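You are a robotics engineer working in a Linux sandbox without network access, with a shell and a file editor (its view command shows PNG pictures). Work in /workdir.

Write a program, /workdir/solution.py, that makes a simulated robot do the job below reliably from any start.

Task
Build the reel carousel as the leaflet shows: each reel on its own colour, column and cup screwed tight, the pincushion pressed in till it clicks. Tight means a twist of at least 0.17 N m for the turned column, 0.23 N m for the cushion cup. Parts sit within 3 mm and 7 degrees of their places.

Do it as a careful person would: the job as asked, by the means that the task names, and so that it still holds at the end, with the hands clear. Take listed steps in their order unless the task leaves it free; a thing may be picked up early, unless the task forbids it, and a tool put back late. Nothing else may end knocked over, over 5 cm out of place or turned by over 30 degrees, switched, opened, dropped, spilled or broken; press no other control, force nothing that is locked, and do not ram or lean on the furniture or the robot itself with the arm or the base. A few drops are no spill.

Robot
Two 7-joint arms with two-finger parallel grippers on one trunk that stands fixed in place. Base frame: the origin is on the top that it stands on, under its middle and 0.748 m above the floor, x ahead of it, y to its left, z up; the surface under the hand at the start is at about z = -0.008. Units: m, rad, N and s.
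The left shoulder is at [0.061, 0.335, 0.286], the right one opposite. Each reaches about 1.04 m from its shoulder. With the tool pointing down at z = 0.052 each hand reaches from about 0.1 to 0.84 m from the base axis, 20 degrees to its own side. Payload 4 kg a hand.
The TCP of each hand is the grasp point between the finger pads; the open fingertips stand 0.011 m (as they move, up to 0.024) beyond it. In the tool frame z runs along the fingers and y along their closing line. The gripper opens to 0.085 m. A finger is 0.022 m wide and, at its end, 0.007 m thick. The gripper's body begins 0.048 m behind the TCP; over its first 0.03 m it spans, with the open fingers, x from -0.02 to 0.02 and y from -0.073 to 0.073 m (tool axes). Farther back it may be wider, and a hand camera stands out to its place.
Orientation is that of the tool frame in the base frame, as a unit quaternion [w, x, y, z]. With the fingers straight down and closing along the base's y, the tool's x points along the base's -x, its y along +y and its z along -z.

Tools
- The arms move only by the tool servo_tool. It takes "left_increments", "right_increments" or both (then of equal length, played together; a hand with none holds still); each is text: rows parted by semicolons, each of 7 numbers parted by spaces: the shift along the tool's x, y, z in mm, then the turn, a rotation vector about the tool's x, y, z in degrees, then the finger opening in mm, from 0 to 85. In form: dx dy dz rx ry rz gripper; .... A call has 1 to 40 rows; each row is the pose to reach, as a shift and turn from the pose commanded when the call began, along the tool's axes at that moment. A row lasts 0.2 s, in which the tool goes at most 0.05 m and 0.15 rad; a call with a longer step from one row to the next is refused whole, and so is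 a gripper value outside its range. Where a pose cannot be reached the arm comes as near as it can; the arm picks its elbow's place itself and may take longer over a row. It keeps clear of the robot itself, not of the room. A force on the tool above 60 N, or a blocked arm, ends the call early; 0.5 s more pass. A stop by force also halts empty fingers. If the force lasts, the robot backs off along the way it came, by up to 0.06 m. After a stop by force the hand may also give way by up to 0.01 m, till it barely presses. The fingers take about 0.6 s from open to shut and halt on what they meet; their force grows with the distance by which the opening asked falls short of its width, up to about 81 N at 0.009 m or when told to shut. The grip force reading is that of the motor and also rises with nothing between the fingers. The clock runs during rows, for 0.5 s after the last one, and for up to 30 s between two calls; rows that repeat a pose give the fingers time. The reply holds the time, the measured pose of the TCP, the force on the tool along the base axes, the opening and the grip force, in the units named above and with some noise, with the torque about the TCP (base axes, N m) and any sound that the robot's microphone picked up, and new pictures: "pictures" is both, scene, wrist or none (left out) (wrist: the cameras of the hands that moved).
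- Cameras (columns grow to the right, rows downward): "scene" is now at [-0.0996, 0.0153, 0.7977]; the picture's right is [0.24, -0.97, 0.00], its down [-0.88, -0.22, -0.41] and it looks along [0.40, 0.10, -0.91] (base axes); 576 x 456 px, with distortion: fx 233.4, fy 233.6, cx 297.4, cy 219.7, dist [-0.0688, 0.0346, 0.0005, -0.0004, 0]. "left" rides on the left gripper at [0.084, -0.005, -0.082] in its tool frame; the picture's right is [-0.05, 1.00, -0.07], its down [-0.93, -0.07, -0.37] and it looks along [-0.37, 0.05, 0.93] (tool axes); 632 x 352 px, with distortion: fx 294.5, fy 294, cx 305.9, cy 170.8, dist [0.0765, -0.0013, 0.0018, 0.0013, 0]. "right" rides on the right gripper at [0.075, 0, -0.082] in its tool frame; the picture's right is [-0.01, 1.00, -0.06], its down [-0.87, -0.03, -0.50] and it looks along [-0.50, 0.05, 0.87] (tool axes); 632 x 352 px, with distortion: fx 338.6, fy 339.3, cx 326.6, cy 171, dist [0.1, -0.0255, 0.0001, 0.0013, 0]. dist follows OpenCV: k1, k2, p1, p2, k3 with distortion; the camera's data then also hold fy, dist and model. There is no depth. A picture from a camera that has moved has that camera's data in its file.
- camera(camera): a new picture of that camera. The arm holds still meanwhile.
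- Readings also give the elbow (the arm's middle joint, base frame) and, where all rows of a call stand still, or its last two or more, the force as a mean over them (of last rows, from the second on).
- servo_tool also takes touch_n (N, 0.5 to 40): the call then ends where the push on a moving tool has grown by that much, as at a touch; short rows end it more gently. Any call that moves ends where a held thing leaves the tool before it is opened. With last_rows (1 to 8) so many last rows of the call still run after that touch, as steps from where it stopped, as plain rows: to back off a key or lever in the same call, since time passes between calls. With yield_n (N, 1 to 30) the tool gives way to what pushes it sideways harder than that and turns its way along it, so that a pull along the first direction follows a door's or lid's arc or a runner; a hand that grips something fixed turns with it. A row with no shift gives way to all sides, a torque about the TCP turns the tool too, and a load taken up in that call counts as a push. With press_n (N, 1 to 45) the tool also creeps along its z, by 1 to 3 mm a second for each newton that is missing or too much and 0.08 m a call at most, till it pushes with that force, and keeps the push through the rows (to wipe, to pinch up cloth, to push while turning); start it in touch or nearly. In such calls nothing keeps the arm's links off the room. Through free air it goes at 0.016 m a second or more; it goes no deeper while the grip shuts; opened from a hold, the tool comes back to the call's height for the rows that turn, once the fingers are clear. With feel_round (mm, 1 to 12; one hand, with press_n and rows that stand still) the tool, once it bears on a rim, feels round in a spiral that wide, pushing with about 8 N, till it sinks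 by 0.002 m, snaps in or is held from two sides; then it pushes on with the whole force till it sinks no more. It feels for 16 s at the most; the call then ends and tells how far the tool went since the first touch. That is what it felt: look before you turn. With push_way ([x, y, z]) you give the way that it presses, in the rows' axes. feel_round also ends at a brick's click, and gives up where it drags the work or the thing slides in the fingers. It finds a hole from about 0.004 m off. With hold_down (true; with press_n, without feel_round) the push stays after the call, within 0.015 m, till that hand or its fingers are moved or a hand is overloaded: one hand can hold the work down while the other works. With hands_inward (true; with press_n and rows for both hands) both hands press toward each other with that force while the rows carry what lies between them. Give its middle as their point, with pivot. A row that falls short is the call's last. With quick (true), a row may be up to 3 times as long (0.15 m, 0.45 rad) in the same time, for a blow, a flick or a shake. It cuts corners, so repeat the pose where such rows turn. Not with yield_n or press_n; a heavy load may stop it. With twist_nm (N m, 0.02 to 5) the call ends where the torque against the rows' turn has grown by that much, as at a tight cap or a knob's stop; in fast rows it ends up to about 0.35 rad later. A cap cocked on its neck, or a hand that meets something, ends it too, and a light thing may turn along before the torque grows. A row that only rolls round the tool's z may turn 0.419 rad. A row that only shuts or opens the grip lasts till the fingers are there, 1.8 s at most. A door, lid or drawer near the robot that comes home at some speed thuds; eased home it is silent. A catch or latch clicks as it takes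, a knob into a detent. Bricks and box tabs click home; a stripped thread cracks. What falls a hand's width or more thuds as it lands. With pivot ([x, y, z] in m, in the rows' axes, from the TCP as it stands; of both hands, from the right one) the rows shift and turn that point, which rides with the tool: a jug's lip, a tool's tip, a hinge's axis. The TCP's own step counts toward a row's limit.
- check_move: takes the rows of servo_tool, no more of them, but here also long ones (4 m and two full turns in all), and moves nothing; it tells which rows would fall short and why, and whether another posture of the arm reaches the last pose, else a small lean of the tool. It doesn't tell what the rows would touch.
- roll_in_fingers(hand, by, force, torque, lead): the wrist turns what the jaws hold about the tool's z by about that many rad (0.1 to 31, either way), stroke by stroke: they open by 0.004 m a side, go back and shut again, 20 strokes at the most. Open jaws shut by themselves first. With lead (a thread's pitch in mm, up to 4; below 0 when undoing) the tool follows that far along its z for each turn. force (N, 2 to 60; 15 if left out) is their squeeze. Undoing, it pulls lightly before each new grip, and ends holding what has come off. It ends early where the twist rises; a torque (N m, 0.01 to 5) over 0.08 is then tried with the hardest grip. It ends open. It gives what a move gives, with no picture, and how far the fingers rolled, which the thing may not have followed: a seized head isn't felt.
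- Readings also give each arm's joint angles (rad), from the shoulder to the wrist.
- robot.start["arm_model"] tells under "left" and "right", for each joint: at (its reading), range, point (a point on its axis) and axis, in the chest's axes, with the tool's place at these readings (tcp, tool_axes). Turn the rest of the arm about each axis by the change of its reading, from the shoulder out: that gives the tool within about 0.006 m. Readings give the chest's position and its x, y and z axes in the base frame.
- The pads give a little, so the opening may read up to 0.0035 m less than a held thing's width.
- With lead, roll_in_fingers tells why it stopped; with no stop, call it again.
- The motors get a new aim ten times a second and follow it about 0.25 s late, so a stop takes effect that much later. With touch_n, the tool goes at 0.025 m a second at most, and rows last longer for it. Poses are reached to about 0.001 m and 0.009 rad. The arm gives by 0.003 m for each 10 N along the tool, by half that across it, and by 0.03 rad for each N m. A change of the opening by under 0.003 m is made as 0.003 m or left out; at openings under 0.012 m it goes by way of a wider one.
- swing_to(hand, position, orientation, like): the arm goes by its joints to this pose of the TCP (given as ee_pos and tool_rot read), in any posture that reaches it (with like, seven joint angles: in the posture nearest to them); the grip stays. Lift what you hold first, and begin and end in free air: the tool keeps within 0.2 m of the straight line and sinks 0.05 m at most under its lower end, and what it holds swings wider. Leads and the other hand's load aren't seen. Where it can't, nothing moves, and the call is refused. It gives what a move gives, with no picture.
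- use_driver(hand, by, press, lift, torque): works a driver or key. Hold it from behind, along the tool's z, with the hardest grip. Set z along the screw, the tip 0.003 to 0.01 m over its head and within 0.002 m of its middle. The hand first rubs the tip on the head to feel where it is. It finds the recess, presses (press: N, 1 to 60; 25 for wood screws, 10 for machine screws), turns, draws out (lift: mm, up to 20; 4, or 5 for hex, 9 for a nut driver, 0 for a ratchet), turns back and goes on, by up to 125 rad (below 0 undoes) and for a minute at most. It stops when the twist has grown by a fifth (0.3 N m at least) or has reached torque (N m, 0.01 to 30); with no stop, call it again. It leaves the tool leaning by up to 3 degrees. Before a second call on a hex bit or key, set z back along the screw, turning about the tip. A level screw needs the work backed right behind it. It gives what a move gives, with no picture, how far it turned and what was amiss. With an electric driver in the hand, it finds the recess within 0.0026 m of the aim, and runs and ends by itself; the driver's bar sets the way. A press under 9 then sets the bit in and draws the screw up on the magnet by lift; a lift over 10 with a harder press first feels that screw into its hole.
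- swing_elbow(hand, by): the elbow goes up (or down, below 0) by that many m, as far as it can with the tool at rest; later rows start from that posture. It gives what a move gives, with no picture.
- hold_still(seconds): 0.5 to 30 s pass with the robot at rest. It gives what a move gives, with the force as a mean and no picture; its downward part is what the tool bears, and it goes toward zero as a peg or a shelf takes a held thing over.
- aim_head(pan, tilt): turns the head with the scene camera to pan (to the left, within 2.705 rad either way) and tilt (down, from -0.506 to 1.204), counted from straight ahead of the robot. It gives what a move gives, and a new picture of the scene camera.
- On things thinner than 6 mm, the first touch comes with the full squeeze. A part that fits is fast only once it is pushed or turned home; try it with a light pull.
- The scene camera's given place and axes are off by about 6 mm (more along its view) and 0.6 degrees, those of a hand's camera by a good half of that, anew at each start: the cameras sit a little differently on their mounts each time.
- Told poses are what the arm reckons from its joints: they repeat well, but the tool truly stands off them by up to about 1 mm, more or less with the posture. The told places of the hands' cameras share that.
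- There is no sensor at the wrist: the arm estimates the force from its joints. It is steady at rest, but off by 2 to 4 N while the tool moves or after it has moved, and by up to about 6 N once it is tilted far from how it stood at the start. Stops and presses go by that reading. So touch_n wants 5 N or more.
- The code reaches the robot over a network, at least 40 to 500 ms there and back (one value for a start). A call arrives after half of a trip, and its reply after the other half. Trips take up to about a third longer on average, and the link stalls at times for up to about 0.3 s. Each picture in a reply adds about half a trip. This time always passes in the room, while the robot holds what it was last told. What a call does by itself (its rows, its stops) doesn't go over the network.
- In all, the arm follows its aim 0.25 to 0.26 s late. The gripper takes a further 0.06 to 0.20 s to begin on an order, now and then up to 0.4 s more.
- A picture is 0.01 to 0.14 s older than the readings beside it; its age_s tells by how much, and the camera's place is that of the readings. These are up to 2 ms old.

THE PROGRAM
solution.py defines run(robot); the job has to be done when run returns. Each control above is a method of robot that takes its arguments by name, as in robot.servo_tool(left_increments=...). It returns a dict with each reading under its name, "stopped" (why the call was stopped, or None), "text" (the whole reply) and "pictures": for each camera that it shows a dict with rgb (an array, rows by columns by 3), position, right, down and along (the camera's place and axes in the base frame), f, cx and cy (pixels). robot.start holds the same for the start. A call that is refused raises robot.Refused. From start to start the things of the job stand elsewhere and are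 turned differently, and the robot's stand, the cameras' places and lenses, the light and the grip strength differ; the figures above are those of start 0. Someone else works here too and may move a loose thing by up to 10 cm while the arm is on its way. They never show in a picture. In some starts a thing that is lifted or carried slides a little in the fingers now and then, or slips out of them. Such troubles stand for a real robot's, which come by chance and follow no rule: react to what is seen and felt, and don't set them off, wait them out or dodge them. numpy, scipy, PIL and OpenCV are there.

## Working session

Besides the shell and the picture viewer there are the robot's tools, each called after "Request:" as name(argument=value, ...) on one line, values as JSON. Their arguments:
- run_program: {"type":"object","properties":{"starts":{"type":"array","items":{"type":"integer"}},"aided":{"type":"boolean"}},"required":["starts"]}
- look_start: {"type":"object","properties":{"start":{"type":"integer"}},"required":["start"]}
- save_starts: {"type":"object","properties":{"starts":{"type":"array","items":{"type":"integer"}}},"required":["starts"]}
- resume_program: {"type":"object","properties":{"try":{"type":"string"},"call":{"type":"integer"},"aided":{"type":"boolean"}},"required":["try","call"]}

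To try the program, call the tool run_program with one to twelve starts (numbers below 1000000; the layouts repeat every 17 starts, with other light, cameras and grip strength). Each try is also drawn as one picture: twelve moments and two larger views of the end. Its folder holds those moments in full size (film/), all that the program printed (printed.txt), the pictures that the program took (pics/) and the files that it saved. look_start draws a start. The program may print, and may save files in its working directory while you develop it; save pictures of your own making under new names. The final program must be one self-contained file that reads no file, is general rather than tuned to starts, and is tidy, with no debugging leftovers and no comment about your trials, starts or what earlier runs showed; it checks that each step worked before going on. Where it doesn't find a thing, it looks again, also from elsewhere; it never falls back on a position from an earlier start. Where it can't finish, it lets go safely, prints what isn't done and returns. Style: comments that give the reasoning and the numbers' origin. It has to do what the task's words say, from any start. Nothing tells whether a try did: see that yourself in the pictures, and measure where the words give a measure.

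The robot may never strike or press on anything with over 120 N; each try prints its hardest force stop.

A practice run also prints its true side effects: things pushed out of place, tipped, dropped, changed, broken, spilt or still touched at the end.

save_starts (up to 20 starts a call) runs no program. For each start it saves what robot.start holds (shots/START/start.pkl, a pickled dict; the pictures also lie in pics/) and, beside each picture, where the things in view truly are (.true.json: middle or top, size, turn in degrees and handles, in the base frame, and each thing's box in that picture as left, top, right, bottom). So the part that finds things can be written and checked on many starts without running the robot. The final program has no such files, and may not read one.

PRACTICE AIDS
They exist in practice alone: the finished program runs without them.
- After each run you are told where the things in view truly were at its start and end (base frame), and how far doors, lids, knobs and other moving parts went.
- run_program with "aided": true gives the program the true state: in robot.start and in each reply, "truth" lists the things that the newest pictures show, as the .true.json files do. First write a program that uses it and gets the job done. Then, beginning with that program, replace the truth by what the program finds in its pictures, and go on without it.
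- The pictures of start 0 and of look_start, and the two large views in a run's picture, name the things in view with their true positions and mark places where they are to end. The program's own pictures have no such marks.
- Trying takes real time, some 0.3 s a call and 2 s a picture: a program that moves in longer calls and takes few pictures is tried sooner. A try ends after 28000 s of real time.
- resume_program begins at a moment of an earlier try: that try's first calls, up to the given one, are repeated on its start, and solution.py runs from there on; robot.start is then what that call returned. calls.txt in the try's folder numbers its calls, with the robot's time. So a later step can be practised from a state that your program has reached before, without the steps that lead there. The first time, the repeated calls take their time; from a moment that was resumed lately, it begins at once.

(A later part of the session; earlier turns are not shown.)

```bash
cd /workdir && cat dev/src/h_arm.py
```

```text
# ---------------------------------------------------------------- moving

class Link:
    """The robot and its newest readings."""

    def __init__(self, robot):
        self.robot, self.readings = robot, robot.start

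    def call(self, control, **arguments):
        try:
            reply = getattr(self.robot, control)(**arguments)
        except self.robot.Refused as refusal:
            raise Trouble(f"{control} was refused: {refusal}") from None
        if "left_ee_pos" in reply:
            self.readings = reply
        return reply


class Arm:
    """One arm: its readings, its camera's calibration and what it holds."""

    # A little under a row's limits, as rows count from the commanded pose, not the measured one.
    ROW_SHIFT, ROW_TURN = 0.044, 0.135

    def __init__(self, link, hand):
        self.link, self.hand = link, hand
        self.opening = min(self.width, WIDE_OPEN)
        self.correction = np.zeros(6)
        picture = link.robot.start["pictures"][hand]
        self.lens_at = (picture["position"] - self.at) @ self.axes
        self.lens_axes = self.axes.T @ np.c_[picture["right"], picture["down"], picture["along"]]
        self.load = None

    def reading(self, name):
        return np.array(self.link.readings[f"{self.hand}_{name}"])

    @property
    def at(self):
        return self.reading("ee_pos")

    @property
    def axes(self):
        return Rotation.from_quat(np.roll(self.reading("tool_rot"), -1)).as_matrix()

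    @property
    def width(self):
        return float(self.reading("width"))

    @property
    def pose(self):
        x, y, z = self.axes.T
        return Pose(self.at, np.arctan2(y[0], -y[1]), np.arctan2(-x[2], -z[2]))

    def balls(self):
        elbow, wrist = self.reading("elbow"), self.pose.wrist
        return np.vstack([stand_balls(self.hand), rod(SHOULDER[self.hand], elbow, 0.06, 10),
                          rod(elbow, wrist, 0.055, 8),
                          placed(hand_balls(min(self.width, WIDE_OPEN)), self.at, self.axes)])

    def rows(self, rows, **options):
        """Plays rows of shift and rotation vector in the tool's axes, at the present opening."""
        text = ";".join(" ".join(f"{value:.3f}" for value in
                                 (*np.divide(row[:3], MM), *np.degrees(row[3:]), self.opening / MM))
                        for row in rows)
        reply = self.link.call("servo_tool", **{f"{self.hand}_increments": text}, **options)
        for line in reply["text"].splitlines():
            if "out of reach" in line:
                raise Trouble(line)
        return reply

    def play(self, poses, rest=0, **options):
        """Goes through poses that lie a row apart; returns why it was stopped, or None."""
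        poses = list(poses) + [poses[-1]] * rest
        for first in range(0, len(poses), 40):
            at, axes = self.at, self.axes
            rows = [np.r_[(pose.at - at) @ axes, Rotation.from_matrix(axes.T @ pose.axes).as_rotvec()]
                    for pose in poses[first:first + 40]]
            stopped = self.rows(rows, **options)["stopped"]
            if stopped:
                return stopped
        return None

    def straight(self, goal, step=ROW_SHIFT, **options):
        start = self.pose
        turn, tip = wrap(goal.heading - start.heading), goal.lean - start.lean
        count = int(max(norm(goal.at - start.at) / step, np.hypot(turn, tip) / self.ROW_TURN)) + 1
        return self.play([Pose(start.at + (goal.at - start.at) * f, start.heading + turn * f,
                               start.lean + tip * f) for f in np.arange(1, count + 1) / count],
                         **options)

    def roll(self, angle, lead=0.0, step=0.4, rest=0, **options):
        """Turns about the tool's z, clockwise as seen from the wrist, sinking by lead a turn."""
        turns = np.r_[np.linspace(0, angle, int(abs(angle) / step) + 2)[1:], [angle] * rest]
        return self.rows([(0, 0, lead * turn / (2 * np.pi), 0, 0, turn) for turn in turns],
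                         **options)["stopped"]

    def grip(self, opening, rise=0.0):
        self.opening = float(np.clip(opening, 0, WIDE_OPEN))
        self.rows([(*rise * UP @ self.axes, 0, 0, 0)])

    def sweep(self, start, goal):
        """Poses a row apart, with the wrist on an arc round the shoulder.

        The heading is counted from the arm's own bearing, so the wrist never has to roll
        through the end of its range.
        """
        shoulder = SHOULDER[self.hand]

        def polar(pose):
            reach = pose.wrist - shoulder
            return np.array([norm(reach[:2]), bearing(reach), pose.at[2],
                             wrap(pose.heading - bearing(reach)), pose.lean])

        def plain(radius, swing, height, roll, lean):
            at = shoulder + radius * level(swing) - WRIST_TO_TCP * np.sin(lean) * level(swing + roll)
            return Pose(np.r_[at[:2], height], swing + roll, lean)

        count = 1
        while True:
            poses = [plain(*values) for values in np.linspace(polar(start), polar(goal), count + 1)]
            excess = max(max(norm(b.at - a.at) / self.ROW_SHIFT,
                             np.hypot(b.heading - a.heading, b.lean - a.lean) / self.ROW_TURN)
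                         for a, b in zip(poses, poses[1:]))
            if excess <= 1:
                return poses[1:] if excess > 0.02 else []
            count = max(count + 1, int(count * excess))


class Mover:
    """Plans and makes the arms' moves through free air."""

    ROOMY = 0.022

    def __init__(self, link, room, parts):
        self.link, self.room, self.parts = link, room, parts
        self.arms = {hand: Arm(link, hand) for hand in SIDE}

    def other(self, arm):
        return next(other for other in self.arms.values() if other is not arm)

    def rest_pose(self, arm):
        """High over the leaflets, and swung outward as far as the wall allows."""
        for swing in np.radians(np.arange(75, -40, -10)) * SIDE[arm.hand]:
            at = SHOULDER[arm.hand] * [1, 1, 0] + 0.3 * level(swing) + 0.36 * UP
            pose = Pose(at, swing, 0.0)
            if self.room.wall_gap(placed(hand_balls(WIDE_OPEN), at, pose.axes)) > 0.04:
                break
        return pose

    def gauge(self, arm, opening, load=None, skip=(), alone=False):
        """A function that gives the least gap round the arm at a pose, -1 where it can't be had.

        The other arm is taken to be at rest, or where it is if this one moves alone.
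        """
        other = self.other(arm)
        if alone:
            body = other.balls()
        else:
            rest = self.rest_pose(other)
            elbow = posture(other.hand, rest)[0]
            body = np.vstack([stand_balls(other.hand), rod(SHOULDER[other.hand], elbow, 0.06, 10),
                              rod(elbow, rest.wrist, 0.055, 8), rod(rest.wrist, rest.at, 0.08, 6)])
        body = np.vstack([body, MAST])
        stand = stand_balls(arm.hand)
        own = hand_balls(opening)
        own = np.vstack([own, load.balls()]) if load else own
        cylinders = cylinders_of(part for part in self.parts if part not in skip)
        # The fingertips and the load may come right down to the table; the rest may not.
        bulky = own[:, 3] > 0.01

        def least_gap(pose):
            elbow, slack = posture(arm.hand, pose)
            if slack < 0.1:
                return -1.0
            hand = placed(own, pose.at, pose.axes)
            upper = rod(SHOULDER[arm.hand], elbow, 0.05, 9)
            whole = np.vstack([hand, upper[3:], rod(elbow, pose.wrist, 0.06, 6)])
            # What no picture has shown to be empty is only likely to be in the way.
            foreign = self.room.thing_gap(whole) + 0.004
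            return min(self.room.wall_gap(whole), max(foreign, 0.2 * foreign),
                       cylinder_gap(hand, cylinders), gap(whole, body),
                       gap(hand, np.vstack([stand, upper])),
                       (hand[bulky, 2] - hand[bulky, 3]).min() - self.room.floor)

        return least_gap

    @staticmethod
    def drawn_in(arm, pose):
        shoulder = SHOULDER[arm.hand]
        at = shoulder + 0.32 * level(bearing(pose.wrist - shoulder))
        return Pose(np.r_[at[:2], pose.at[2]], pose.heading, 0.0)

    def route(self, arm, goal, gauge):
        """Up, across and down, as low as leaves room; if need be with the hand drawn in."""
        start = arm.pose
        ends = gauge(start), gauge(goal)
        best, best_gap = None, -np.inf
        for drawn_in in (False, True):
            for height in np.arange(max(start.at[2], goal.at[2]), 0.45, 0.035):
                stops = [start] + [pose.shifted((height - pose.at[2]) * UP) for pose in (start, goal)]
                if drawn_in:
                    stops[1:] = [start.shifted(min(height - start.at[2], 0.09) * UP),
                                 *(self.drawn_in(arm, pose) for pose in stops[1:]),
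                                 goal.shifted(min(height - goal.at[2], 0.09) * UP)]
                poses = [pose for a, b in zip(stops, stops[1:] + [goal]) for pose in arm.sweep(a, b)]
                spare = 1.0
                for pose in poses:
                    # Near its ends a route cannot be roomier than the ends are themselves.
                    need = min([self.ROOMY] + [end - 0.004 + 0.15 * norm(pose.at[:2] - stop.at[:2])
                                               for end, stop in zip(ends, (start, goal))
                                               if norm(pose.at[:2] - stop.at[:2]) < 0.12])
                    spare = min(spare, gauge(pose) - need)
                    if spare < best_gap:
                        break
                if spare >= 0:
                    return poses or [goal]
                if spare > best_gap:
                    best, best_gap = poses, spare
        if best_gap < 0.004 - self.ROOMY:
            raise NoWay(f"the {arm.hand} hand finds no free way")
        return best

    def travel(self, arm, goal, rest=0, alone=False):
        if not alone:
            self.park(self.other(arm))
        gauge = self.gauge(arm, max(arm.opening, min(arm.width, WIDE_OPEN)), arm.load, alone=alone)
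        poses = self.route(arm, goal, gauge) + [goal] * rest
        # The plans count on the elbow being up, but the arm lets it drift out as the wrist
        # rolls. Next to a wall it is therefore checked every few rows.
        leg = 8 if self.room.wall_gap(stand_balls(arm.hand)) < 0.3 else 40
        for first in range(0, len(poses), leg):
            stopped = arm.play(poses[first:first + leg])
            if stopped:
                raise Trouble(f"the {arm.hand} hand was stopped on its way: {stopped}")
            off = posture(arm.hand, arm.pose)[0] - arm.reading("elbow")
            if norm(off) > (0.05 if self.room.wall_gap(arm.balls()) < 0.06 else 0.16):
                self.link.call("swing_elbow", hand=arm.hand, by=max(float(off[2]), 0.01))

    def unwind(self):
        """Brings the arms to rest from the start, where a wrist may be near its roll's end."""
        for arm in sorted(self.arms.values(), key=lambda arm: -arm.at[1] * SIDE[arm.hand]):
            roll, pose = arm.reading("joint angles")[6], arm.pose
            excess = SIDE[arm.hand] * (roll - np.clip(roll, -1.5, 1.5))
            if excess * wrap(pose.heading - bearing(pose.at - SHOULDER[arm.hand])) > 0:
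                arm.straight(pose._replace(heading=pose.heading + excess))
            self.park(arm)

    def park(self, arm):
        rest = self.rest_pose(arm)
        if norm(arm.at - rest.at) > 0.06:
            self.travel(arm, rest, alone=True)
```

```bash
cd /workdir && cat dev/src/i_eyes.py
```

```text
# ---------------------------------------------------------------- keeping track

# In the order in which they are told apart: what is found is left out of the next search.
KIT = {HOLDER: 1, SHELF: 1, REEL: 6, COLUMN: 1, CUSHION: 1, CUP: 1, DOWEL: 6, THIMBLE: 2}
ANY_HEIGHT = np.diag([0.01, 0.01, 0.01, 0, 0, 0.1])[[0, 1, 2, 5]]


class Eyes:
    """Takes the pictures and keeps the list of parts true to them."""

    def __init__(self, link, room, mover, parts):
        self.link, self.room, self.mover, self.parts = link, room, mover, parts
        self.tints, self.stations, self.fallen = {}, [], set()
        self.base, self.discs = None, None
        for middle in (np.zeros(3), *SHOULDER.values()):
            room.explain(middle, 0.06)

    def view(self, camera, reply):
        arm = self.mover.arms.get(camera)
        view = View(reply["pictures"][camera], arm.correction if arm else np.zeros(6))
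        view.cover_balls(MAST)
        for other in self.mover.arms.values():
            view.cover_balls(stand_balls(camera) if other is arm else other.balls())
        if arm:
            view.cover_fingers(arm.at, arm.axes, min(arm.width, WIDE_OPEN), 1.5 * MM)
            self.stations.append(view.at)
        view.find_table(self.tints.get(camera))
        self.tints.setdefault(camera, view.table_tint)
        return view

    def picture(self, arm):
        return self.view(arm.hand, self.link.call("camera", camera=arm.hand))

    def overview(self, reply):
        view = self.view("scene", reply)
        self.room.carve(view, 2.0, 2)
        self.room.find_walls()
        self.room.rebuild()
        return view

    def turn_head(self, pan):
        return self.overview(self.link.call("aim_head", pan=pan, tilt=1.1))

    def look_at(self, target, distance, arm=None, wish=None):
        """A view of the target: steep, cheap to reach and from a new side, or as wished.

        A wish is the hand's roll and lean, and how far off the picture's middle the target is.
        """
        options = []
        for arm in [arm] if arm else self.mover.arms.values():
            own, now = bearing(target - SHOULDER[arm.hand]), arm.pose
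            rolled = wrap(now.heading - bearing(now.wrist - SHOULDER[arm.hand]))
            for roll, lean in product(np.arange(-2.5, 2.6, 0.5), np.arange(-1.05, 0.8, 0.35)):
                axes = Pose(target, own + roll, lean).axes
                for side, farther in product((0, -0.4, 0.4), (1, 1.25, 1.6)):
                    ray = axes @ arm.lens_axes @ unit(np.array([side, -0.1, 1]))
                    eye = target - farther * distance * ray
                    pose = Pose(eye - axes @ arm.lens_at, own + roll, lean)
                    if wish:
                        cost = np.abs(np.subtract((roll, lean, side), wish)) @ [1, 4, 1]
                    else:
                        cost = (4 * (1 + ray[2]) + abs(side) + 0.5 * abs(lean) + 0.15 * abs(roll - rolled)
                                + 2 * norm(pose.at - now.at) + 3 * bool(arm.load)
                                + (norm(eye - self.stations[-12:]) < 0.08).sum())
                    if ray[2] < -0.5 and pose.at[2] > self.room.floor + 0.12:
                        options.append((cost + 3 * farther, arm, pose, eye))
        gauges = {arm: self.mover.gauge(arm, WIDE_OPEN, arm.load) for arm in self.mover.arms.values()}
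        body = np.vstack([MAST, *map(stand_balls, SIDE)])
        barred = []
        for _, arm, pose, eye in sorted(options, key=lambda option: option[0]):
            if len(barred) > 5 or any(norm(eye - other) < 0.08 for other in barred):
                continue
            if gauges[arm](pose) > 0.02 and gap(rod(eye, target, 0.01, 14)[:-1], body) > 0:
                if not arm.load:
                    arm.opening = WIDE_OPEN
                try:
                    self.mover.travel(arm, pose, rest=1)
                    return self.picture(arm)
                except NoWay:
                    barred.append(eye)
        raise Trouble("no camera can get a look at the place")

    def places(self, view, reach=0.56):
        """A fine grid over the stretch of table that the view shows well."""
        places = disc_of(min(reach, 0.9), 3 * MM) + [*view.at[:2], self.room.floor]
        rays = view.at - places
        places = places[(norm(rays) < np.minimum(reach, 1.8 * rays[:, 2]))
                        & self.room.top[self.room.index(places)]]
        return places[view.shows(view.project(places[:, None] + 0.01 * UP))[:, 0]]

    def spot_base(self):
        """The base as the head's camera sees it; the kit's size varies by some 8 %."""
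        ahead = self.link.robot.start["head pan, tilt"][0]
        for pan in (ahead, ahead - 0.6, ahead + 0.6):
            view = self.turn_head(pan)
            places = self.places(view, 1.3)
            found = [result for size in np.arange(0.91, 1.11, 0.03) * MM
                     for result in detect(view, BASE, size, places)]
            base, match, _ = max(found, key=lambda result: result[1], default=(None, 0, 0))
            if match > 0.5:
                return base
        raise Trouble("the base is not to be seen")

    def go_round(self, arm, base):
        """Five very different views of the base, each with the base fitted to it alone."""
        sightings = []
        for distance, roll, lean, side in [(0.27, 2, 0, 0.4), (0.26, 1, -0.7, -0.4), (0.36, 0, 0.35, 0.4),
                                           (0.26, -1, -0.7, 0.4), (0.27, -2, 0, -0.4)]:
            view = self.look_at(base.middle, distance, arm, (roll, lean, side))
            guesses = [base.moved((base.middle - view.at) * k) for k in np.arange(-0.09, 0.1, 0.015)]
            guess = max((slide(view, guess, disc_of(0.03, 0.002)) for guess in guesses),
                        key=lambda result: result[1])[0]
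            sightings.append((view, fit(view, fit(view, guess, ANY_HEIGHT), ANY_HEIGHT)))
        return sightings

    def get_ready(self):
        """Finds the base, calibrates both hands' cameras and takes stock of the parts."""
        self.parts[:] = [self.spot_base()]
        self.update_room()
        sightings = [self.go_round(arm, self.parts[0]) for arm in self.mover.arms.values()]
        base, corrections = calibrate(sightings)
        views = [view for view, _ in sum(sightings, [])]
        if min(Outline(view, base).match() for view in views) < 0.6:
            raise Trouble("the views of the base don't agree")
        for arm, correction in zip(self.mover.arms.values(), corrections):
            arm.correction = correction
        self.base, self.parts[:], self.room.floor = base, [base], base.foot[2]
        colours = np.median([disc_colours(view, base) for view in views], 0)
        self.discs = name_colours(colours, list(THREADS))
        for view in reversed(views):
            self.notice(view)

    def update_room(self):
        for row in cylinders_of(self.parts):
            self.room.explain(row[:3], max(row[6], row[7] * norm(row[3:5])))
        self.room.rebuild()

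    def others(self, part):
        loads = [arm.load.carried(arm.at, arm.axes) for arm in self.mover.arms.values() if arm.load]
        return [other for other in self.parts if other is not part] + loads

    def missing(self, kind):
        return KIT[kind] - sum(part.kind is kind for part in self.others(None))

    def loose(self, *kinds):
        return [part for part in self.parts if part.kind in kinds and not part.seated]

    def notice(self, view):
        """Forgets the parts that have gone from their places, and adds those that are new."""
        for part in self.loose(*KIT):
            screens = self.others(part)
            if norm(part.middle - view.at) > 0.5 or Outline(view, part, screens).share < 0.7:
                continue
            bare = view.sample(view.table, view.project(blob_spots(part)[1])).mean()
            match = slide(view, part, disc_of(0.004, 0.001), screens)[1]
            if match < 0.2 and bare > 0.6:
                self.parts.remove(part)
            elif part.kind is REEL and match > 0.5:
                part.thread.extend(thread_colours(view, part, screens))
        wanted = [kind for kind in KIT if self.missing(kind) > 0]
        places = self.places(view) if wanted else None
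        for kind in wanted:
            if kind is not DOWEL or DOWEL in self.fallen:
                self.admit(view, detect(view, kind, self.base.size, places, self.others(None),
                                        kind in self.fallen))
        self.room.carve(view, 0.5, 3)
        self.update_room()

    def admit(self, view, found):
        for part, match, score in sorted(found, key=lambda result: -result[1] * result[2]):
            # A thimble mirrors the table, so its outline is the faintest.
            sure = match * score > (0.33 if part.kind in (THIMBLE, COLUMN, HOLDER) else 0.42)
            apart = cylinder_gap(np.r_[part.middle, 0][None], cylinders_of(self.parts)) > 3 * MM
            if sure and apart and self.missing(part.kind) > 0:
                if part.kind is REEL:
                    part.thread = list(thread_colours(view, part, self.parts))
                self.parts.append(part)
                if part.kind is HOLDER:
                    self.fill_holder(view, part)

    def fill_holder(self, view, holder):
        """Puts the dowels that are not on the carousel into the slots that show them best."""
        self.parts[:] = [part for part in self.parts
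                         if part.kind is not DOWEL or part.seated or not part.upright]
        dowels = [Part(DOWEL, holder.point(x, 0, 6), np.eye(3), holder.size) for x in SLOTS]
        dowels.sort(key=lambda dowel: -Outline(view, dowel, [holder]).match())
        self.parts += dowels[:self.missing(DOWEL)]

    def search(self, found, focus, looks=14):
        """Looks over the table, from the focus outward, till found() says that it is enough."""
        cells = self.room.cells[::6, ::6][(self.room.top & (self.room.distances[..., 5] > 0))[::6, ::6]]
        cells = np.c_[cells, np.full(len(cells), self.room.floor)]
        cells = cells[np.minimum(*(norm(cells - shoulder) for shoulder in SHOULDER.values())) < 0.8]
        nearness = np.exp(-(norm(cells[:, None] - cells) / 0.1) ** 2)
        hope = 1 / (1 + (norm((cells - focus)[:, :2]) / 0.3) ** 3)
        for _ in range(looks):
            if found():
                break
            best = (nearness @ hope).argmax()
            hope *= 1 - 0.7 * nearness[best]
            try:
                view = self.look_at(cells[best], 0.36)
            except Trouble:
                continue
            self.notice(view)
            # A part counts as seen only with all of it in the picture.
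            whole = view.shows(view.project(cells[:, None] + 0.04 * level(around(6)) + 0.02 * UP))
            hope[whole.all(1) & (norm(cells - view.at) < 0.52)] *= 0.06
        return found()

    def confirm(self, view, part):
        """Measures a loose part anew in a close view; forgets it if it isn't there."""
        screens = self.others(part)
        turns = [0] if abs(part.axis[2]) > 0.7 and part.kind is not SHELF else [-0.1, 0, 0.1, np.pi]
        seen = settle(view, part, 0.01, turns, screens)
        there = Outline(view, seen, screens).match() > 0.33
        if there:
            part.become(seen)
        else:
            self.parts.remove(part)
        self.notice(view)
        if part not in self.parts:
            raise Trouble(f"the {part.kind.name} is not where it was")

    def sight_base(self, view):
        """Measures the base anew, if enough of it shows; what sits on it goes along."""
        screens = self.others(self.base)
        if Outline(view, self.base, screens).share < 0.15:
            return
        seen = settle(view, self.base, 0.003, [-0.03, 0, 0.03], screens)
        if Outline(view, seen, screens).match() < 0.6:
            seen = settle(view, seen, 0.02, np.arange(-0.5, 0.51, 0.05), screens)
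        seen = fit(view, seen, ANY_HEIGHT * [[1], [1], [0.03], [1]], screens)
        if Outline(view, seen, screens).match() < 0.45:
            raise Trouble("the base is not where it was")
        for part in self.parts:
            if part.seated:
                part.become(part.held(self.base.foot, self.base.axes).carried(seen.foot, seen.axes))
        self.base.become(seen)

    def sight_seated(self, view, part, seat):
        """How far over its seat a part shows; None if it isn't there."""
        screens = self.others(part)
        shifts = (disc_of(0.002, 0.001)[:, None] + np.arange(-2, 30)[:, None] * MM * UP).reshape(-1, 3)
        turns = np.arange(-0.6, 0.61, 0.05) if part.kind is SHELF else [0]
        home, proud = (max((slide(view, seat.moved(np.zeros(3), turn_z(turn)), some, screens)
                            for turn in turns), key=lambda result: result[1])
                       for some in (shifts[shifts[:, 2] < 2.5 * MM], shifts))
        seen, match = proud if proud[1] > home[1] + 0.12 else home
        return fit(view, seen, ANY_HEIGHT * [[0.02], [0.02], [0.05], [1]], screens) if match > 0.35 else None

    def sight_load(self, view, arm):
        """Measures how the held part sits in the fingers.

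        The jaws centre it, so it can only have slid along the pads or swung between them.
        """
        part = arm.load.carried(arm.at, arm.axes)
        x, y, z = arm.axes.T
        none = np.zeros(3)
        freedom = np.array([[*x * MM, *none], [*z * MM, *none], [*y * MM, *none],
                            [*none, *y * 0.01], [*none, *part.axis * 0.05]])
        kept = fit(view, part, freedom[[0, 2, 4]] * [[0.1], [0.03], [1]], self.parts)
        arm.load = kept.held(arm.at, arm.axes)
        if part.kind is REEL:
            arm.load.thread.extend(thread_colours(view, kept, self.parts))
```

```bash
cd /workdir && cat dev/src/j_plan.py dev/src/k_job.py
```

```text
# ---------------------------------------------------------------- choosing grips

def grasp_on(part, heading, lean):
    """The pose that has the part's axis 10 mm in from the pads' ends, or as near as its
    surroundings let the pads' lower corner come."""
    width, standing, lying = part.kind.grip
    if part.upright:
        centre, lowest = part.point(0, 0, standing + 8), part.point(0, 0, standing)[2]
    else:
        centre, lowest = part.point(0, 0, lying), part.bottom + 2 * MM
    tip, down = fingertip(width * part.size), Pose(centre, heading, lean).axes[:, 2]
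    at = centre - (tip - 0.01) * down
    corner = at[2] + tip * down[2] - 0.011 * abs(np.sin(lean))
    return Pose(at + max(lowest - corner, 0) * UP, heading, lean)


def placing(load, seat, heading):
    """The pose that stands the held part on the seat; a shelf's pegs decide the heading."""
    lean = -np.arctan2(load.axis[0], -load.axis[2])
    if load.kind is SHELF and seat.seated:
        pegs = bearing(Pose(seat.foot, heading, lean).axes @ load.axes[:, 0])
        heading += wrap(2 * (seat.yaw - pegs)) / 2
    return Pose(seat.foot - Pose(seat.foot, heading, lean).axes @ load.foot, heading, lean)


def opening_for(part):
    return part.kind.grip[0] * part.size + 12 * MM


def headroom(part):
    """How far over its grasp the fingertips are well clear of the part."""
    if not part.upright:
        return (2 * part.kind.radius + 25) * part.size
    return max(part.kind.height - part.kind.grip[1] + 25, 50) * part.size


class Planner:
    """Weighs poses: one point of cost is worth about 20 degrees of lean, or a 7 mm gap."""

    HEADINGS = around(24)
    DETOUR = 5

    def __init__(self, room, mover, parts):
        self.room, self.mover, self.parts = room, mover, parts
        self.failures = []

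    def strain(self, arm, gauge, pose, rise):
        cost = 0
        for stage in (pose, pose.shifted(rise * UP)):
            least = gauge(stage)
            if least < -0.01:
                return np.inf
            cost += (max(0.014 - least, 0) / 0.007) ** 2 + 4 * max(0.45 - posture(arm.hand, stage)[1], 0)
        for other, failed in self.failures:
            if other is arm and norm(failed.at - pose.at) < 0.03:
                cost += 2.5 * np.exp(-np.sum((failed.axes - pose.axes) ** 2) / 1.5)
        return cost

    def gauge_at(self, arm, seat):
        """The gauge for a hand at a part that sits here, without the parts that carry it."""
        skip = [part for part in self.parts if part.kind not in (BASE, HOLDER)
                and cylinder_gap(seat.balls(), part.cylinders()) < MM]
        return self.mover.gauge(arm, opening_for(seat), skip=skip)

    def stroke(self, arm, seat):
        """The first heading and the length of the longest clockwise turn of the hand over a seat."""
        gauge, own = self.gauge_at(arm, seat), bearing(seat.foot - SHOULDER[arm.hand])
        headings = own + np.arange(-2.4, 2.41, 0.1)
        runs = ndimage.label([gauge(grasp_on(seat, heading, 0.0)) > 0.012 for heading in headings])[0]
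        if not runs.any():
            return own, 0.0
        longest = headings[runs == np.bincount(runs)[1:].argmax() + 1]
        # Toward the ends of the wrist's range the arm swings its elbow out.
        longest = np.sort(longest[np.argsort(abs(longest - own))[:36]])
        return longest[-1], longest[-1] - longest[0]

    def way_in(self, arm, load, seat):
        """The cost and the pose of setting the load on the seat."""
        poses = [placing(load, seat, heading) for heading in self.HEADINGS]
        extra = 0
        if seat.seated and load.kind in TIGHT:
            # A thread is started by rolling the wrist, so the part has to be on the tool's axis.
            first, length = self.stroke(arm, seat)
            poses, extra = [placing(load, seat, first)], 0.7 * (3.5 - length)
            if abs(poses[0].lean) > 0.06 or norm(load.foot[:2]) > 3 * MM or length < 0.8:
                return np.inf, None
        gauge, rise = self.gauge_at(arm, seat), headroom(seat)
        own = bearing(seat.foot - SHOULDER[arm.hand])
        screens = cylinders_of(part for part in self.parts if norm((part.foot - seat.foot)[:2]) > 0.02)
        spots = seat.point(0, 0, seat.kind.height) + 0.012 * level(around(4))

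        def cost(pose):
            # The hand's camera should see the seat from above it, past the column or the cushion.
            blind = hidden(spots, pose.at + rise * UP + pose.axes @ arm.lens_at, screens).mean()
            return self.strain(arm, gauge, pose, rise) + 0.1 * abs(wrap(pose.heading - own)) + 2 * blind

        return min(((cost(pose) + extra, pose) for pose in poses), key=lambda option: option[0])

    def push(self, arm, part):
        """The pose, as upright as can be, that has the shut fingertips on the part's top."""
        gauge, now = self.mover.gauge(arm, 0.0, skip=[part]), arm.pose
        top = part.point(0, 0, part.kind.height)
        poses = [Pose(top, now.heading + turn, lean) for turn in around(12) for lean in (0, -0.3, 0.3)]
        return min((pose.shifted(-fingertip(0) * pose.axes[:, 2]) for pose in poses),
                   key=lambda pose: self.strain(arm, gauge, pose, 0.03) + 8 * abs(pose.lean)
                   + 0.2 * abs(wrap(pose.heading - now.heading)))

    def way_down(self, arm, load, seat, near):
        """The cost and the pose of standing the load on the table, for a better grip."""
        plain = grasp_on(seat, 0.0, 0.0)
        next_arm = min(self.mover.arms.values(), key=lambda other: (other is not arm) + min(
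            self.way_in(other, seat.moved(np.zeros(3), turn_z(turn)).held(plain.at, plain.axes), seat)[0]
            for turn in (around(4) / 2 if seat.kind is SHELF else [0])))
        cells = self.room.cells[::5, ::5][self.room.top[::5, ::5]]
        spots = np.c_[cells, np.full(len(cells), self.room.floor)]
        costs = 2 * norm(spots - near) + 20 * np.maximum(0.15 - spots[:, 0], 0)
        for hand in (arm.hand, next_arm.hand):
            costs += 20 * np.maximum(abs(norm((spots - SHOULDER[hand])[:, :2]) - 0.46) - 0.15, 0)
        cylinders, options = cylinders_of(self.parts), []
        for k in np.argsort(costs)[:300]:
            ball = np.r_[spots[k] + 0.01 * UP, load.kind.radius * load.size][None]
            room = min(cylinder_gap(ball, cylinders), self.room.thing_gap(ball),
                       self.room.wall_gap(ball) - 0.03)
            if room > 0.012:
                options.append((costs[k] + 40 * max(0.06 - room, 0), k))
        best = np.inf, None
        for cost, k in sorted(options)[:60:3]:
            if cost < best[0] - 0.3:
                more, pose = self.way_in(arm, load, Part(load.kind, spots[k], np.eye(3), load.size))
                best = min(best, (cost + more, pose), key=lambda option: option[0])
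        return best

    def grasp(self, part, seat):
        """The arm and the pose to take the part with, so that it can go on to its seat."""
        if part.upright:
            families = [(self.HEADINGS, lean) for lean in np.arange(-0.8, 0.81, 0.2)]
            if part.kind is SHELF:
                families = [([heading, heading + np.pi], lean) for heading in self.HEADINGS[:12]
                            for lean in (0, -0.25, 0.25, -0.5, 0.5, -0.75, 0.75)]
        else:
            # With the wrist leaning toward the part's top, a lean the other way stands it up.
            families = [([bearing(side * part.axis)], side * lean) for side in (1, -1)
                        for lean in np.arange(0.3, 1.1, 0.15)]
        options = []
        for arm in self.mover.arms.values():
            gauge, now = self.mover.gauge(arm, opening_for(part), skip=[part]), arm.pose
            for headings, lean in families:
                poses = [grasp_on(part, heading, lean) for heading in headings]
                costs = [self.strain(arm, gauge, pose, headroom(part)) + norm(pose.at - now.at)
                         + 0.1 * abs(wrap(pose.heading - now.heading)) for pose in poses]
                options.append((min(costs) + 3 * abs(abs(lean) - (0 if part.upright else 0.75)),
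                                arm, poses[int(np.argmin(costs))]))
        options.sort(key=lambda option: option[0])
        best = np.inf, None, None
        for detour in (0, self.DETOUR):
            for cost, arm, pose in options:
                if cost + detour < best[0] - 0.2:
                    load = part.held(pose.at, pose.axes)
                    more = (self.way_down(arm, load, seat, part.foot) if detour
                            else self.way_in(arm, load, seat))[0]
                    best = min(best, (cost + detour + more, arm, pose), key=lambda option: option[0])
        if not best[1]:
            raise Trouble(f"no hand can get at the {part.kind.name}")
        return best[1:]


# ---------------------------------------------------------------- the job

# In the leaflet's order: the height of each part's foot over the table when it is home, and
# how far above that it first meets its stud, hole or peg (mm); the push that takes it home.
Joint = namedtuple("Joint", "height way push")
JOINTS = {COLUMN: Joint(22, 12, 8), DOWEL: Joint(6, 16, 12), REEL: Joint(22, 48, 6),
          SHELF: Joint(116.5, 30, 6), CUP: Joint(136.5, 10, 8), CUSHION: Joint(156, 8, 10),
          THIMBLE: Joint(124.5, 14, 6)}
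PITCH = 1.25 * MM
TIGHT = {COLUMN: 0.17, CUP: 0.23}


class Job:
    def __init__(self, robot):
        self.link, self.room, self.parts = Link(robot), Room(), []
        self.mover = Mover(self.link, self.room, self.parts)
        self.eyes = Eyes(self.link, self.room, self.mover, self.parts)
        self.planner = Planner(self.room, self.mover, self.parts)
        self.arm, self.aim, self.last_seen = self.mover.arms["left"], None, {}

    def seated(self, kind):
        return [part for part in self.parts if part.kind is kind and part.seated]

    def seats(self, kind):
        base, height = self.eyes.base, JOINTS[kind].height
        # The leaflet has the shelf's pegs in line with the red and the white disc.
        axes = base.axes @ turn_z(bearing(HOLES[self.eyes.discs.index("red")]))
        if kind in (DOWEL, REEL):
            feet = base.world(HOLES + height * UP)
        elif kind is THIMBLE:
            feet = [self.seated(SHELF)[0].point(x, 0, height - JOINTS[SHELF].height) for x in PEGS]
        else:
            feet = [base.point(0, 0, height)]
        seats = [Part(kind, foot, axes, base.size) for foot in feet]
        for seat in seats:
            seat.seated = True
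        return seats

    def seat_for(self, part):
        seats = self.seats(part.kind)
        if part.seated:
            return min(seats, key=lambda seat: norm(seat.foot - part.foot))
        free = [k for k, seat in enumerate(seats)
                if all(norm((seat.foot - other.foot)[:2]) > 0.02 for other in self.seated(part.kind))]
        if part.kind is not REEL or not part.thread:
            return seats[free[0]]
        reels = [part] + [reel for reel in self.eyes.loose(REEL) if reel is not part and reel.thread]
        name = name_colours([np.median(reel.thread, 0) for reel in reels],
                            [self.eyes.discs[k] for k in free])[0]
        return seats[self.eyes.discs.index(name)]

    def press(self, force, rows=6, **options):
        """Pushes straight down with this force."""
        return self.arm.rows([np.zeros(6)] * rows, press_n=force,
                             push_way=(-UP @ self.arm.axes).tolist(), **options)

    def release(self, part):
        """Opens the fingers and takes the push off: the arm gives by about 0.5 mm for each N."""
        self.arm.grip(opening_for(part), max(self.arm.reading("force")[2] - 2, 0) * 0.5 * MM)

    def check_grip(self):
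        arm, load = self.arm, self.arm.load
        short = load.kind.grip[0] * load.size - arm.width
        if not -4 * MM < short < 6 * MM or arm.width < arm.opening + MM:
            raise Trouble(f"the fingers don't hold the {load.kind.name}")

    def pick(self, kind):
        focus = self.last_seen.get(kind, self.eyes.base.foot)
        if not self.eyes.search(lambda: self.eyes.loose(kind), focus):
            self.eyes.fallen.add(kind)
            raise Trouble(f"no {kind.name} is to be seen")
        part = min(self.eyes.loose(kind), key=lambda part: norm(part.foot - self.eyes.base.foot))
        self.last_seen[kind] = part.foot
        arm, pose = self.arm, self.aim = self.planner.grasp(part, self.seat_for(part))
        arm.opening, rise = opening_for(part), headroom(part) * UP
        self.mover.travel(arm, pose.shifted(rise), rest=1)
        self.eyes.confirm(self.eyes.picture(arm), part)
        heading = pose.heading if part.upright else bearing(part.axis * pose.lean)
        pose = grasp_on(part, heading, pose.lean)
        if norm(pose.at - self.aim.at) > 8 * MM or abs(wrap(heading - self.aim.heading)) > 0.2:
            return
        arm.straight(pose.shifted(rise * 0.7))
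        if arm.straight(pose, 5 * MM, touch_n=8):
            raise Trouble(f"the fingers met something on their way to the {kind.name}")
        if norm(arm.at - pose.at) > 0.7 * MM:
            arm.straight(pose)
        arm.grip(0)
        arm.load = part.held(arm.at, arm.axes)
        arm.load.foot[1] = 0
        self.parts.remove(part)
        self.check_grip()
        arm.straight(arm.pose.shifted(rise), 12 * MM)
        self.check_grip()

    def carry(self, pose):
        """Brings the load to a pose, and measures it and the base from there."""
        self.mover.travel(self.arm, pose, rest=1)
        self.check_grip()
        view = self.eyes.picture(self.arm)
        self.eyes.sight_load(view, self.arm)
        self.eyes.sight_base(view)

    def let_go(self):
        arm = self.arm
        part = arm.load.carried(arm.at, arm.axes)
        part.axes = turn_z(part.yaw)
        self.release(part)
        arm.load = None
        self.parts.append(part)
        return part

    def rise_from(self, part):
        self.arm.straight(self.arm.pose.shifted(headroom(part) * UP), 15 * MM, rest=1)

    def stand_down(self, seat):
        """Stands the load on the table, to be gripped anew by either hand."""
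        arm = self.arm
        pose = self.aim = self.planner.way_down(arm, arm.load, seat, arm.at)[1]
        if not pose:
            raise Trouble(f"there is no room to put the {seat.kind.name} down")
        spot = arm.load.carried(pose.at, pose.axes)
        self.carry(pose.shifted(0.03 * UP))
        pose = placing(arm.load, spot, pose.heading)
        arm.straight(pose.shifted(6 * MM * UP), 10 * MM)
        arm.straight(pose.shifted(-4 * MM * UP), 1.5 * MM, touch_n=5)
        part = self.let_go()
        part.foot[2] = self.room.floor
        self.eyes.fallen.add(part.kind)
        self.rise_from(part)

    def deliver(self):
        arm, kind = self.arm, self.arm.load.kind
        seat = self.seat_for(arm.load)
        cost, pose = self.planner.way_in(arm, arm.load, seat)
        if cost > 12:
            return self.stand_down(seat)
        self.aim, way = pose, JOINTS[kind].way * seat.size
        self.carry(pose.shifted((way + 0.016) * UP))
        seat = self.seat_for(arm.load)
        pose = placing(arm.load, seat, pose.heading)
        if norm(pose.at - self.aim.at) > 6 * MM or abs(pose.lean - self.aim.lean) > 0.06:
            return None
        self.last_seen[kind] = seat.foot
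        for height in (9 * MM, 4 * MM):
            arm.straight(pose.shifted((way + height) * UP), 8 * MM)
        arm.straight(pose.shifted(-2 * MM * UP), 2 * MM, touch_n=5)
        self.check_grip()
        if arm.at[2] - pose.at[2] > way - 3 * MM:
            self.press(8, 3, feel_round=4)
        self.press(JOINTS[kind].push)
        self.check_grip()
        if kind is not CUP and arm.at[2] - pose.at[2] > way - 2 * MM:
            raise Trouble(f"the {kind.name} did not go in")
        if kind in TIGHT:
            arm.roll(self.planner.stroke(arm, seat)[1], PITCH)
        part = self.let_go()
        part.seated = True
        return None

    def screw(self, part):
        arm, seat = self.arm, self.seat_for(part)
        first, length = self.planner.stroke(arm, seat)
        twists = [0]
        for _ in range(int(45 / length)):
            arm.roll(-wrap(first - length / 2 - arm.pose.heading) - length / 2)
            arm.straight(grasp_on(part, first, 0.0))
            arm.grip(0)
            self.press(12, 4)
            if arm.roll(length - 0.3, PITCH, twist_nm=0.25):
                self.press(12, 4)
            arm.roll(0.2, step=0.05, rest=3)
            twist = arm.reading("moment")[2]
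            self.release(part)
            arm.roll(0.1, step=0.05, rest=3)
            twist -= arm.reading("moment")[2]
            part.foot[2] = max(seat.foot[2], part.foot[2] - PITCH * length / (2 * np.pi))
            print("   twist %.2f" % twist)
            twists.append(twist)
            if min(twists[-3:]) > 0.12:
                return

    def push_home(self, part):
        """Presses on the part's top with the shut fingertips, which cannot slide as the pads do."""
        arm = self.arm
        pose = self.aim = self.planner.push(arm, part)
        arm.grip(0)
        self.mover.travel(arm, pose.shifted(0.015 * UP))
        if not arm.straight(pose.shifted(-8 * MM * UP), 3 * MM, touch_n=6):
            raise Trouble(f"the fingertips don't meet the {part.kind.name}")
        self.press(20, 4)
        self.press(42, 8)
        print("   pushed", (arm.at - pose.at) * 1000, (arm.at[2] - fingertip(0) - self.room.floor) / part.size)
        arm.straight(arm.pose.shifted(0.03 * UP), 10 * MM)
        arm.opening = opening_for(part)
        arm.straight(pose.shifted(0.03 * UP), rest=2)

    def inspect(self, part):
        """The part as it shows on its seat; it is forgotten if it isn't there."""
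        view = self.eyes.picture(self.arm)
        for _ in range(3):
            self.eyes.sight_base(view)
            seat = self.seat_for(part)
            if Outline(view, seat, self.eyes.others(part)).share > 0.4:
                seen = self.eyes.sight_seated(view, part, seat)
                if seen:
                    part.become(seen)
                    return seat
            view = self.eyes.look_at(seat.middle, 0.22, self.arm)
        self.parts.remove(part)
        self.eyes.fallen.add(part.kind)
        raise Trouble(f"the {part.kind.name} is not on its seat")

    def finish(self, part):
        if part.kind in TIGHT:
            self.screw(part)
        self.rise_from(part)
        seat = self.inspect(part)
        if part.kind is CUSHION or part.kind is DOWEL and len(self.seated(DOWEL)) == 1:
            self.push_home(part)
            seat = self.inspect(part)
        part.foot = seat.foot
        part.checked = True

    def recover(self):
        arm = self.arm
        if self.aim:
            self.planner.failures.append((arm, self.aim))
        if arm.load:
            try:
                self.check_grip()
            except Trouble:
                self.eyes.fallen.add(arm.load.kind)
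                self.last_seen[arm.load.kind] = arm.at
                arm.grip(max(opening_for(arm.load), arm.width + 8 * MM))
                arm.load = None
        if self.aim and norm((arm.at - self.aim.at)[:2]) < 0.03:
            arm.straight(arm.pose.shifted(max(self.aim.at[2] + 0.07 - arm.at[2], 0) * UP), 12 * MM)

    def install(self, kind):
        troubles = 0
        while sum(part.checked for part in self.seated(kind)) < KIT[kind]:
            unchecked = [part for part in self.seated(kind) if not part.checked]
            try:
                if unchecked:
                    self.finish(unchecked[0])
                elif self.arm.load:
                    self.deliver()
                else:
                    self.aim = None
                    self.pick(kind)
            except Trouble as trouble:
                print(f"Trying again: {trouble}.")
                troubles += 1
                self.recover()
                if troubles > 4:
                    raise

    def prepare(self):
        self.eyes.overview(self.link.robot.start)
        self.eyes.turn_head(-0.5)
        self.mover.unwind()
        self.eyes.get_ready()
        self.eyes.search(lambda: not any(map(self.eyes.missing, KIT)), self.eyes.base.foot)

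    def build(self):
        if not self.eyes.base:
            self.prepare()
        for kind in JOINTS:
            self.install(kind)
        self.mover.park(self.arm)


def run(robot):
    Job(robot).build()
```

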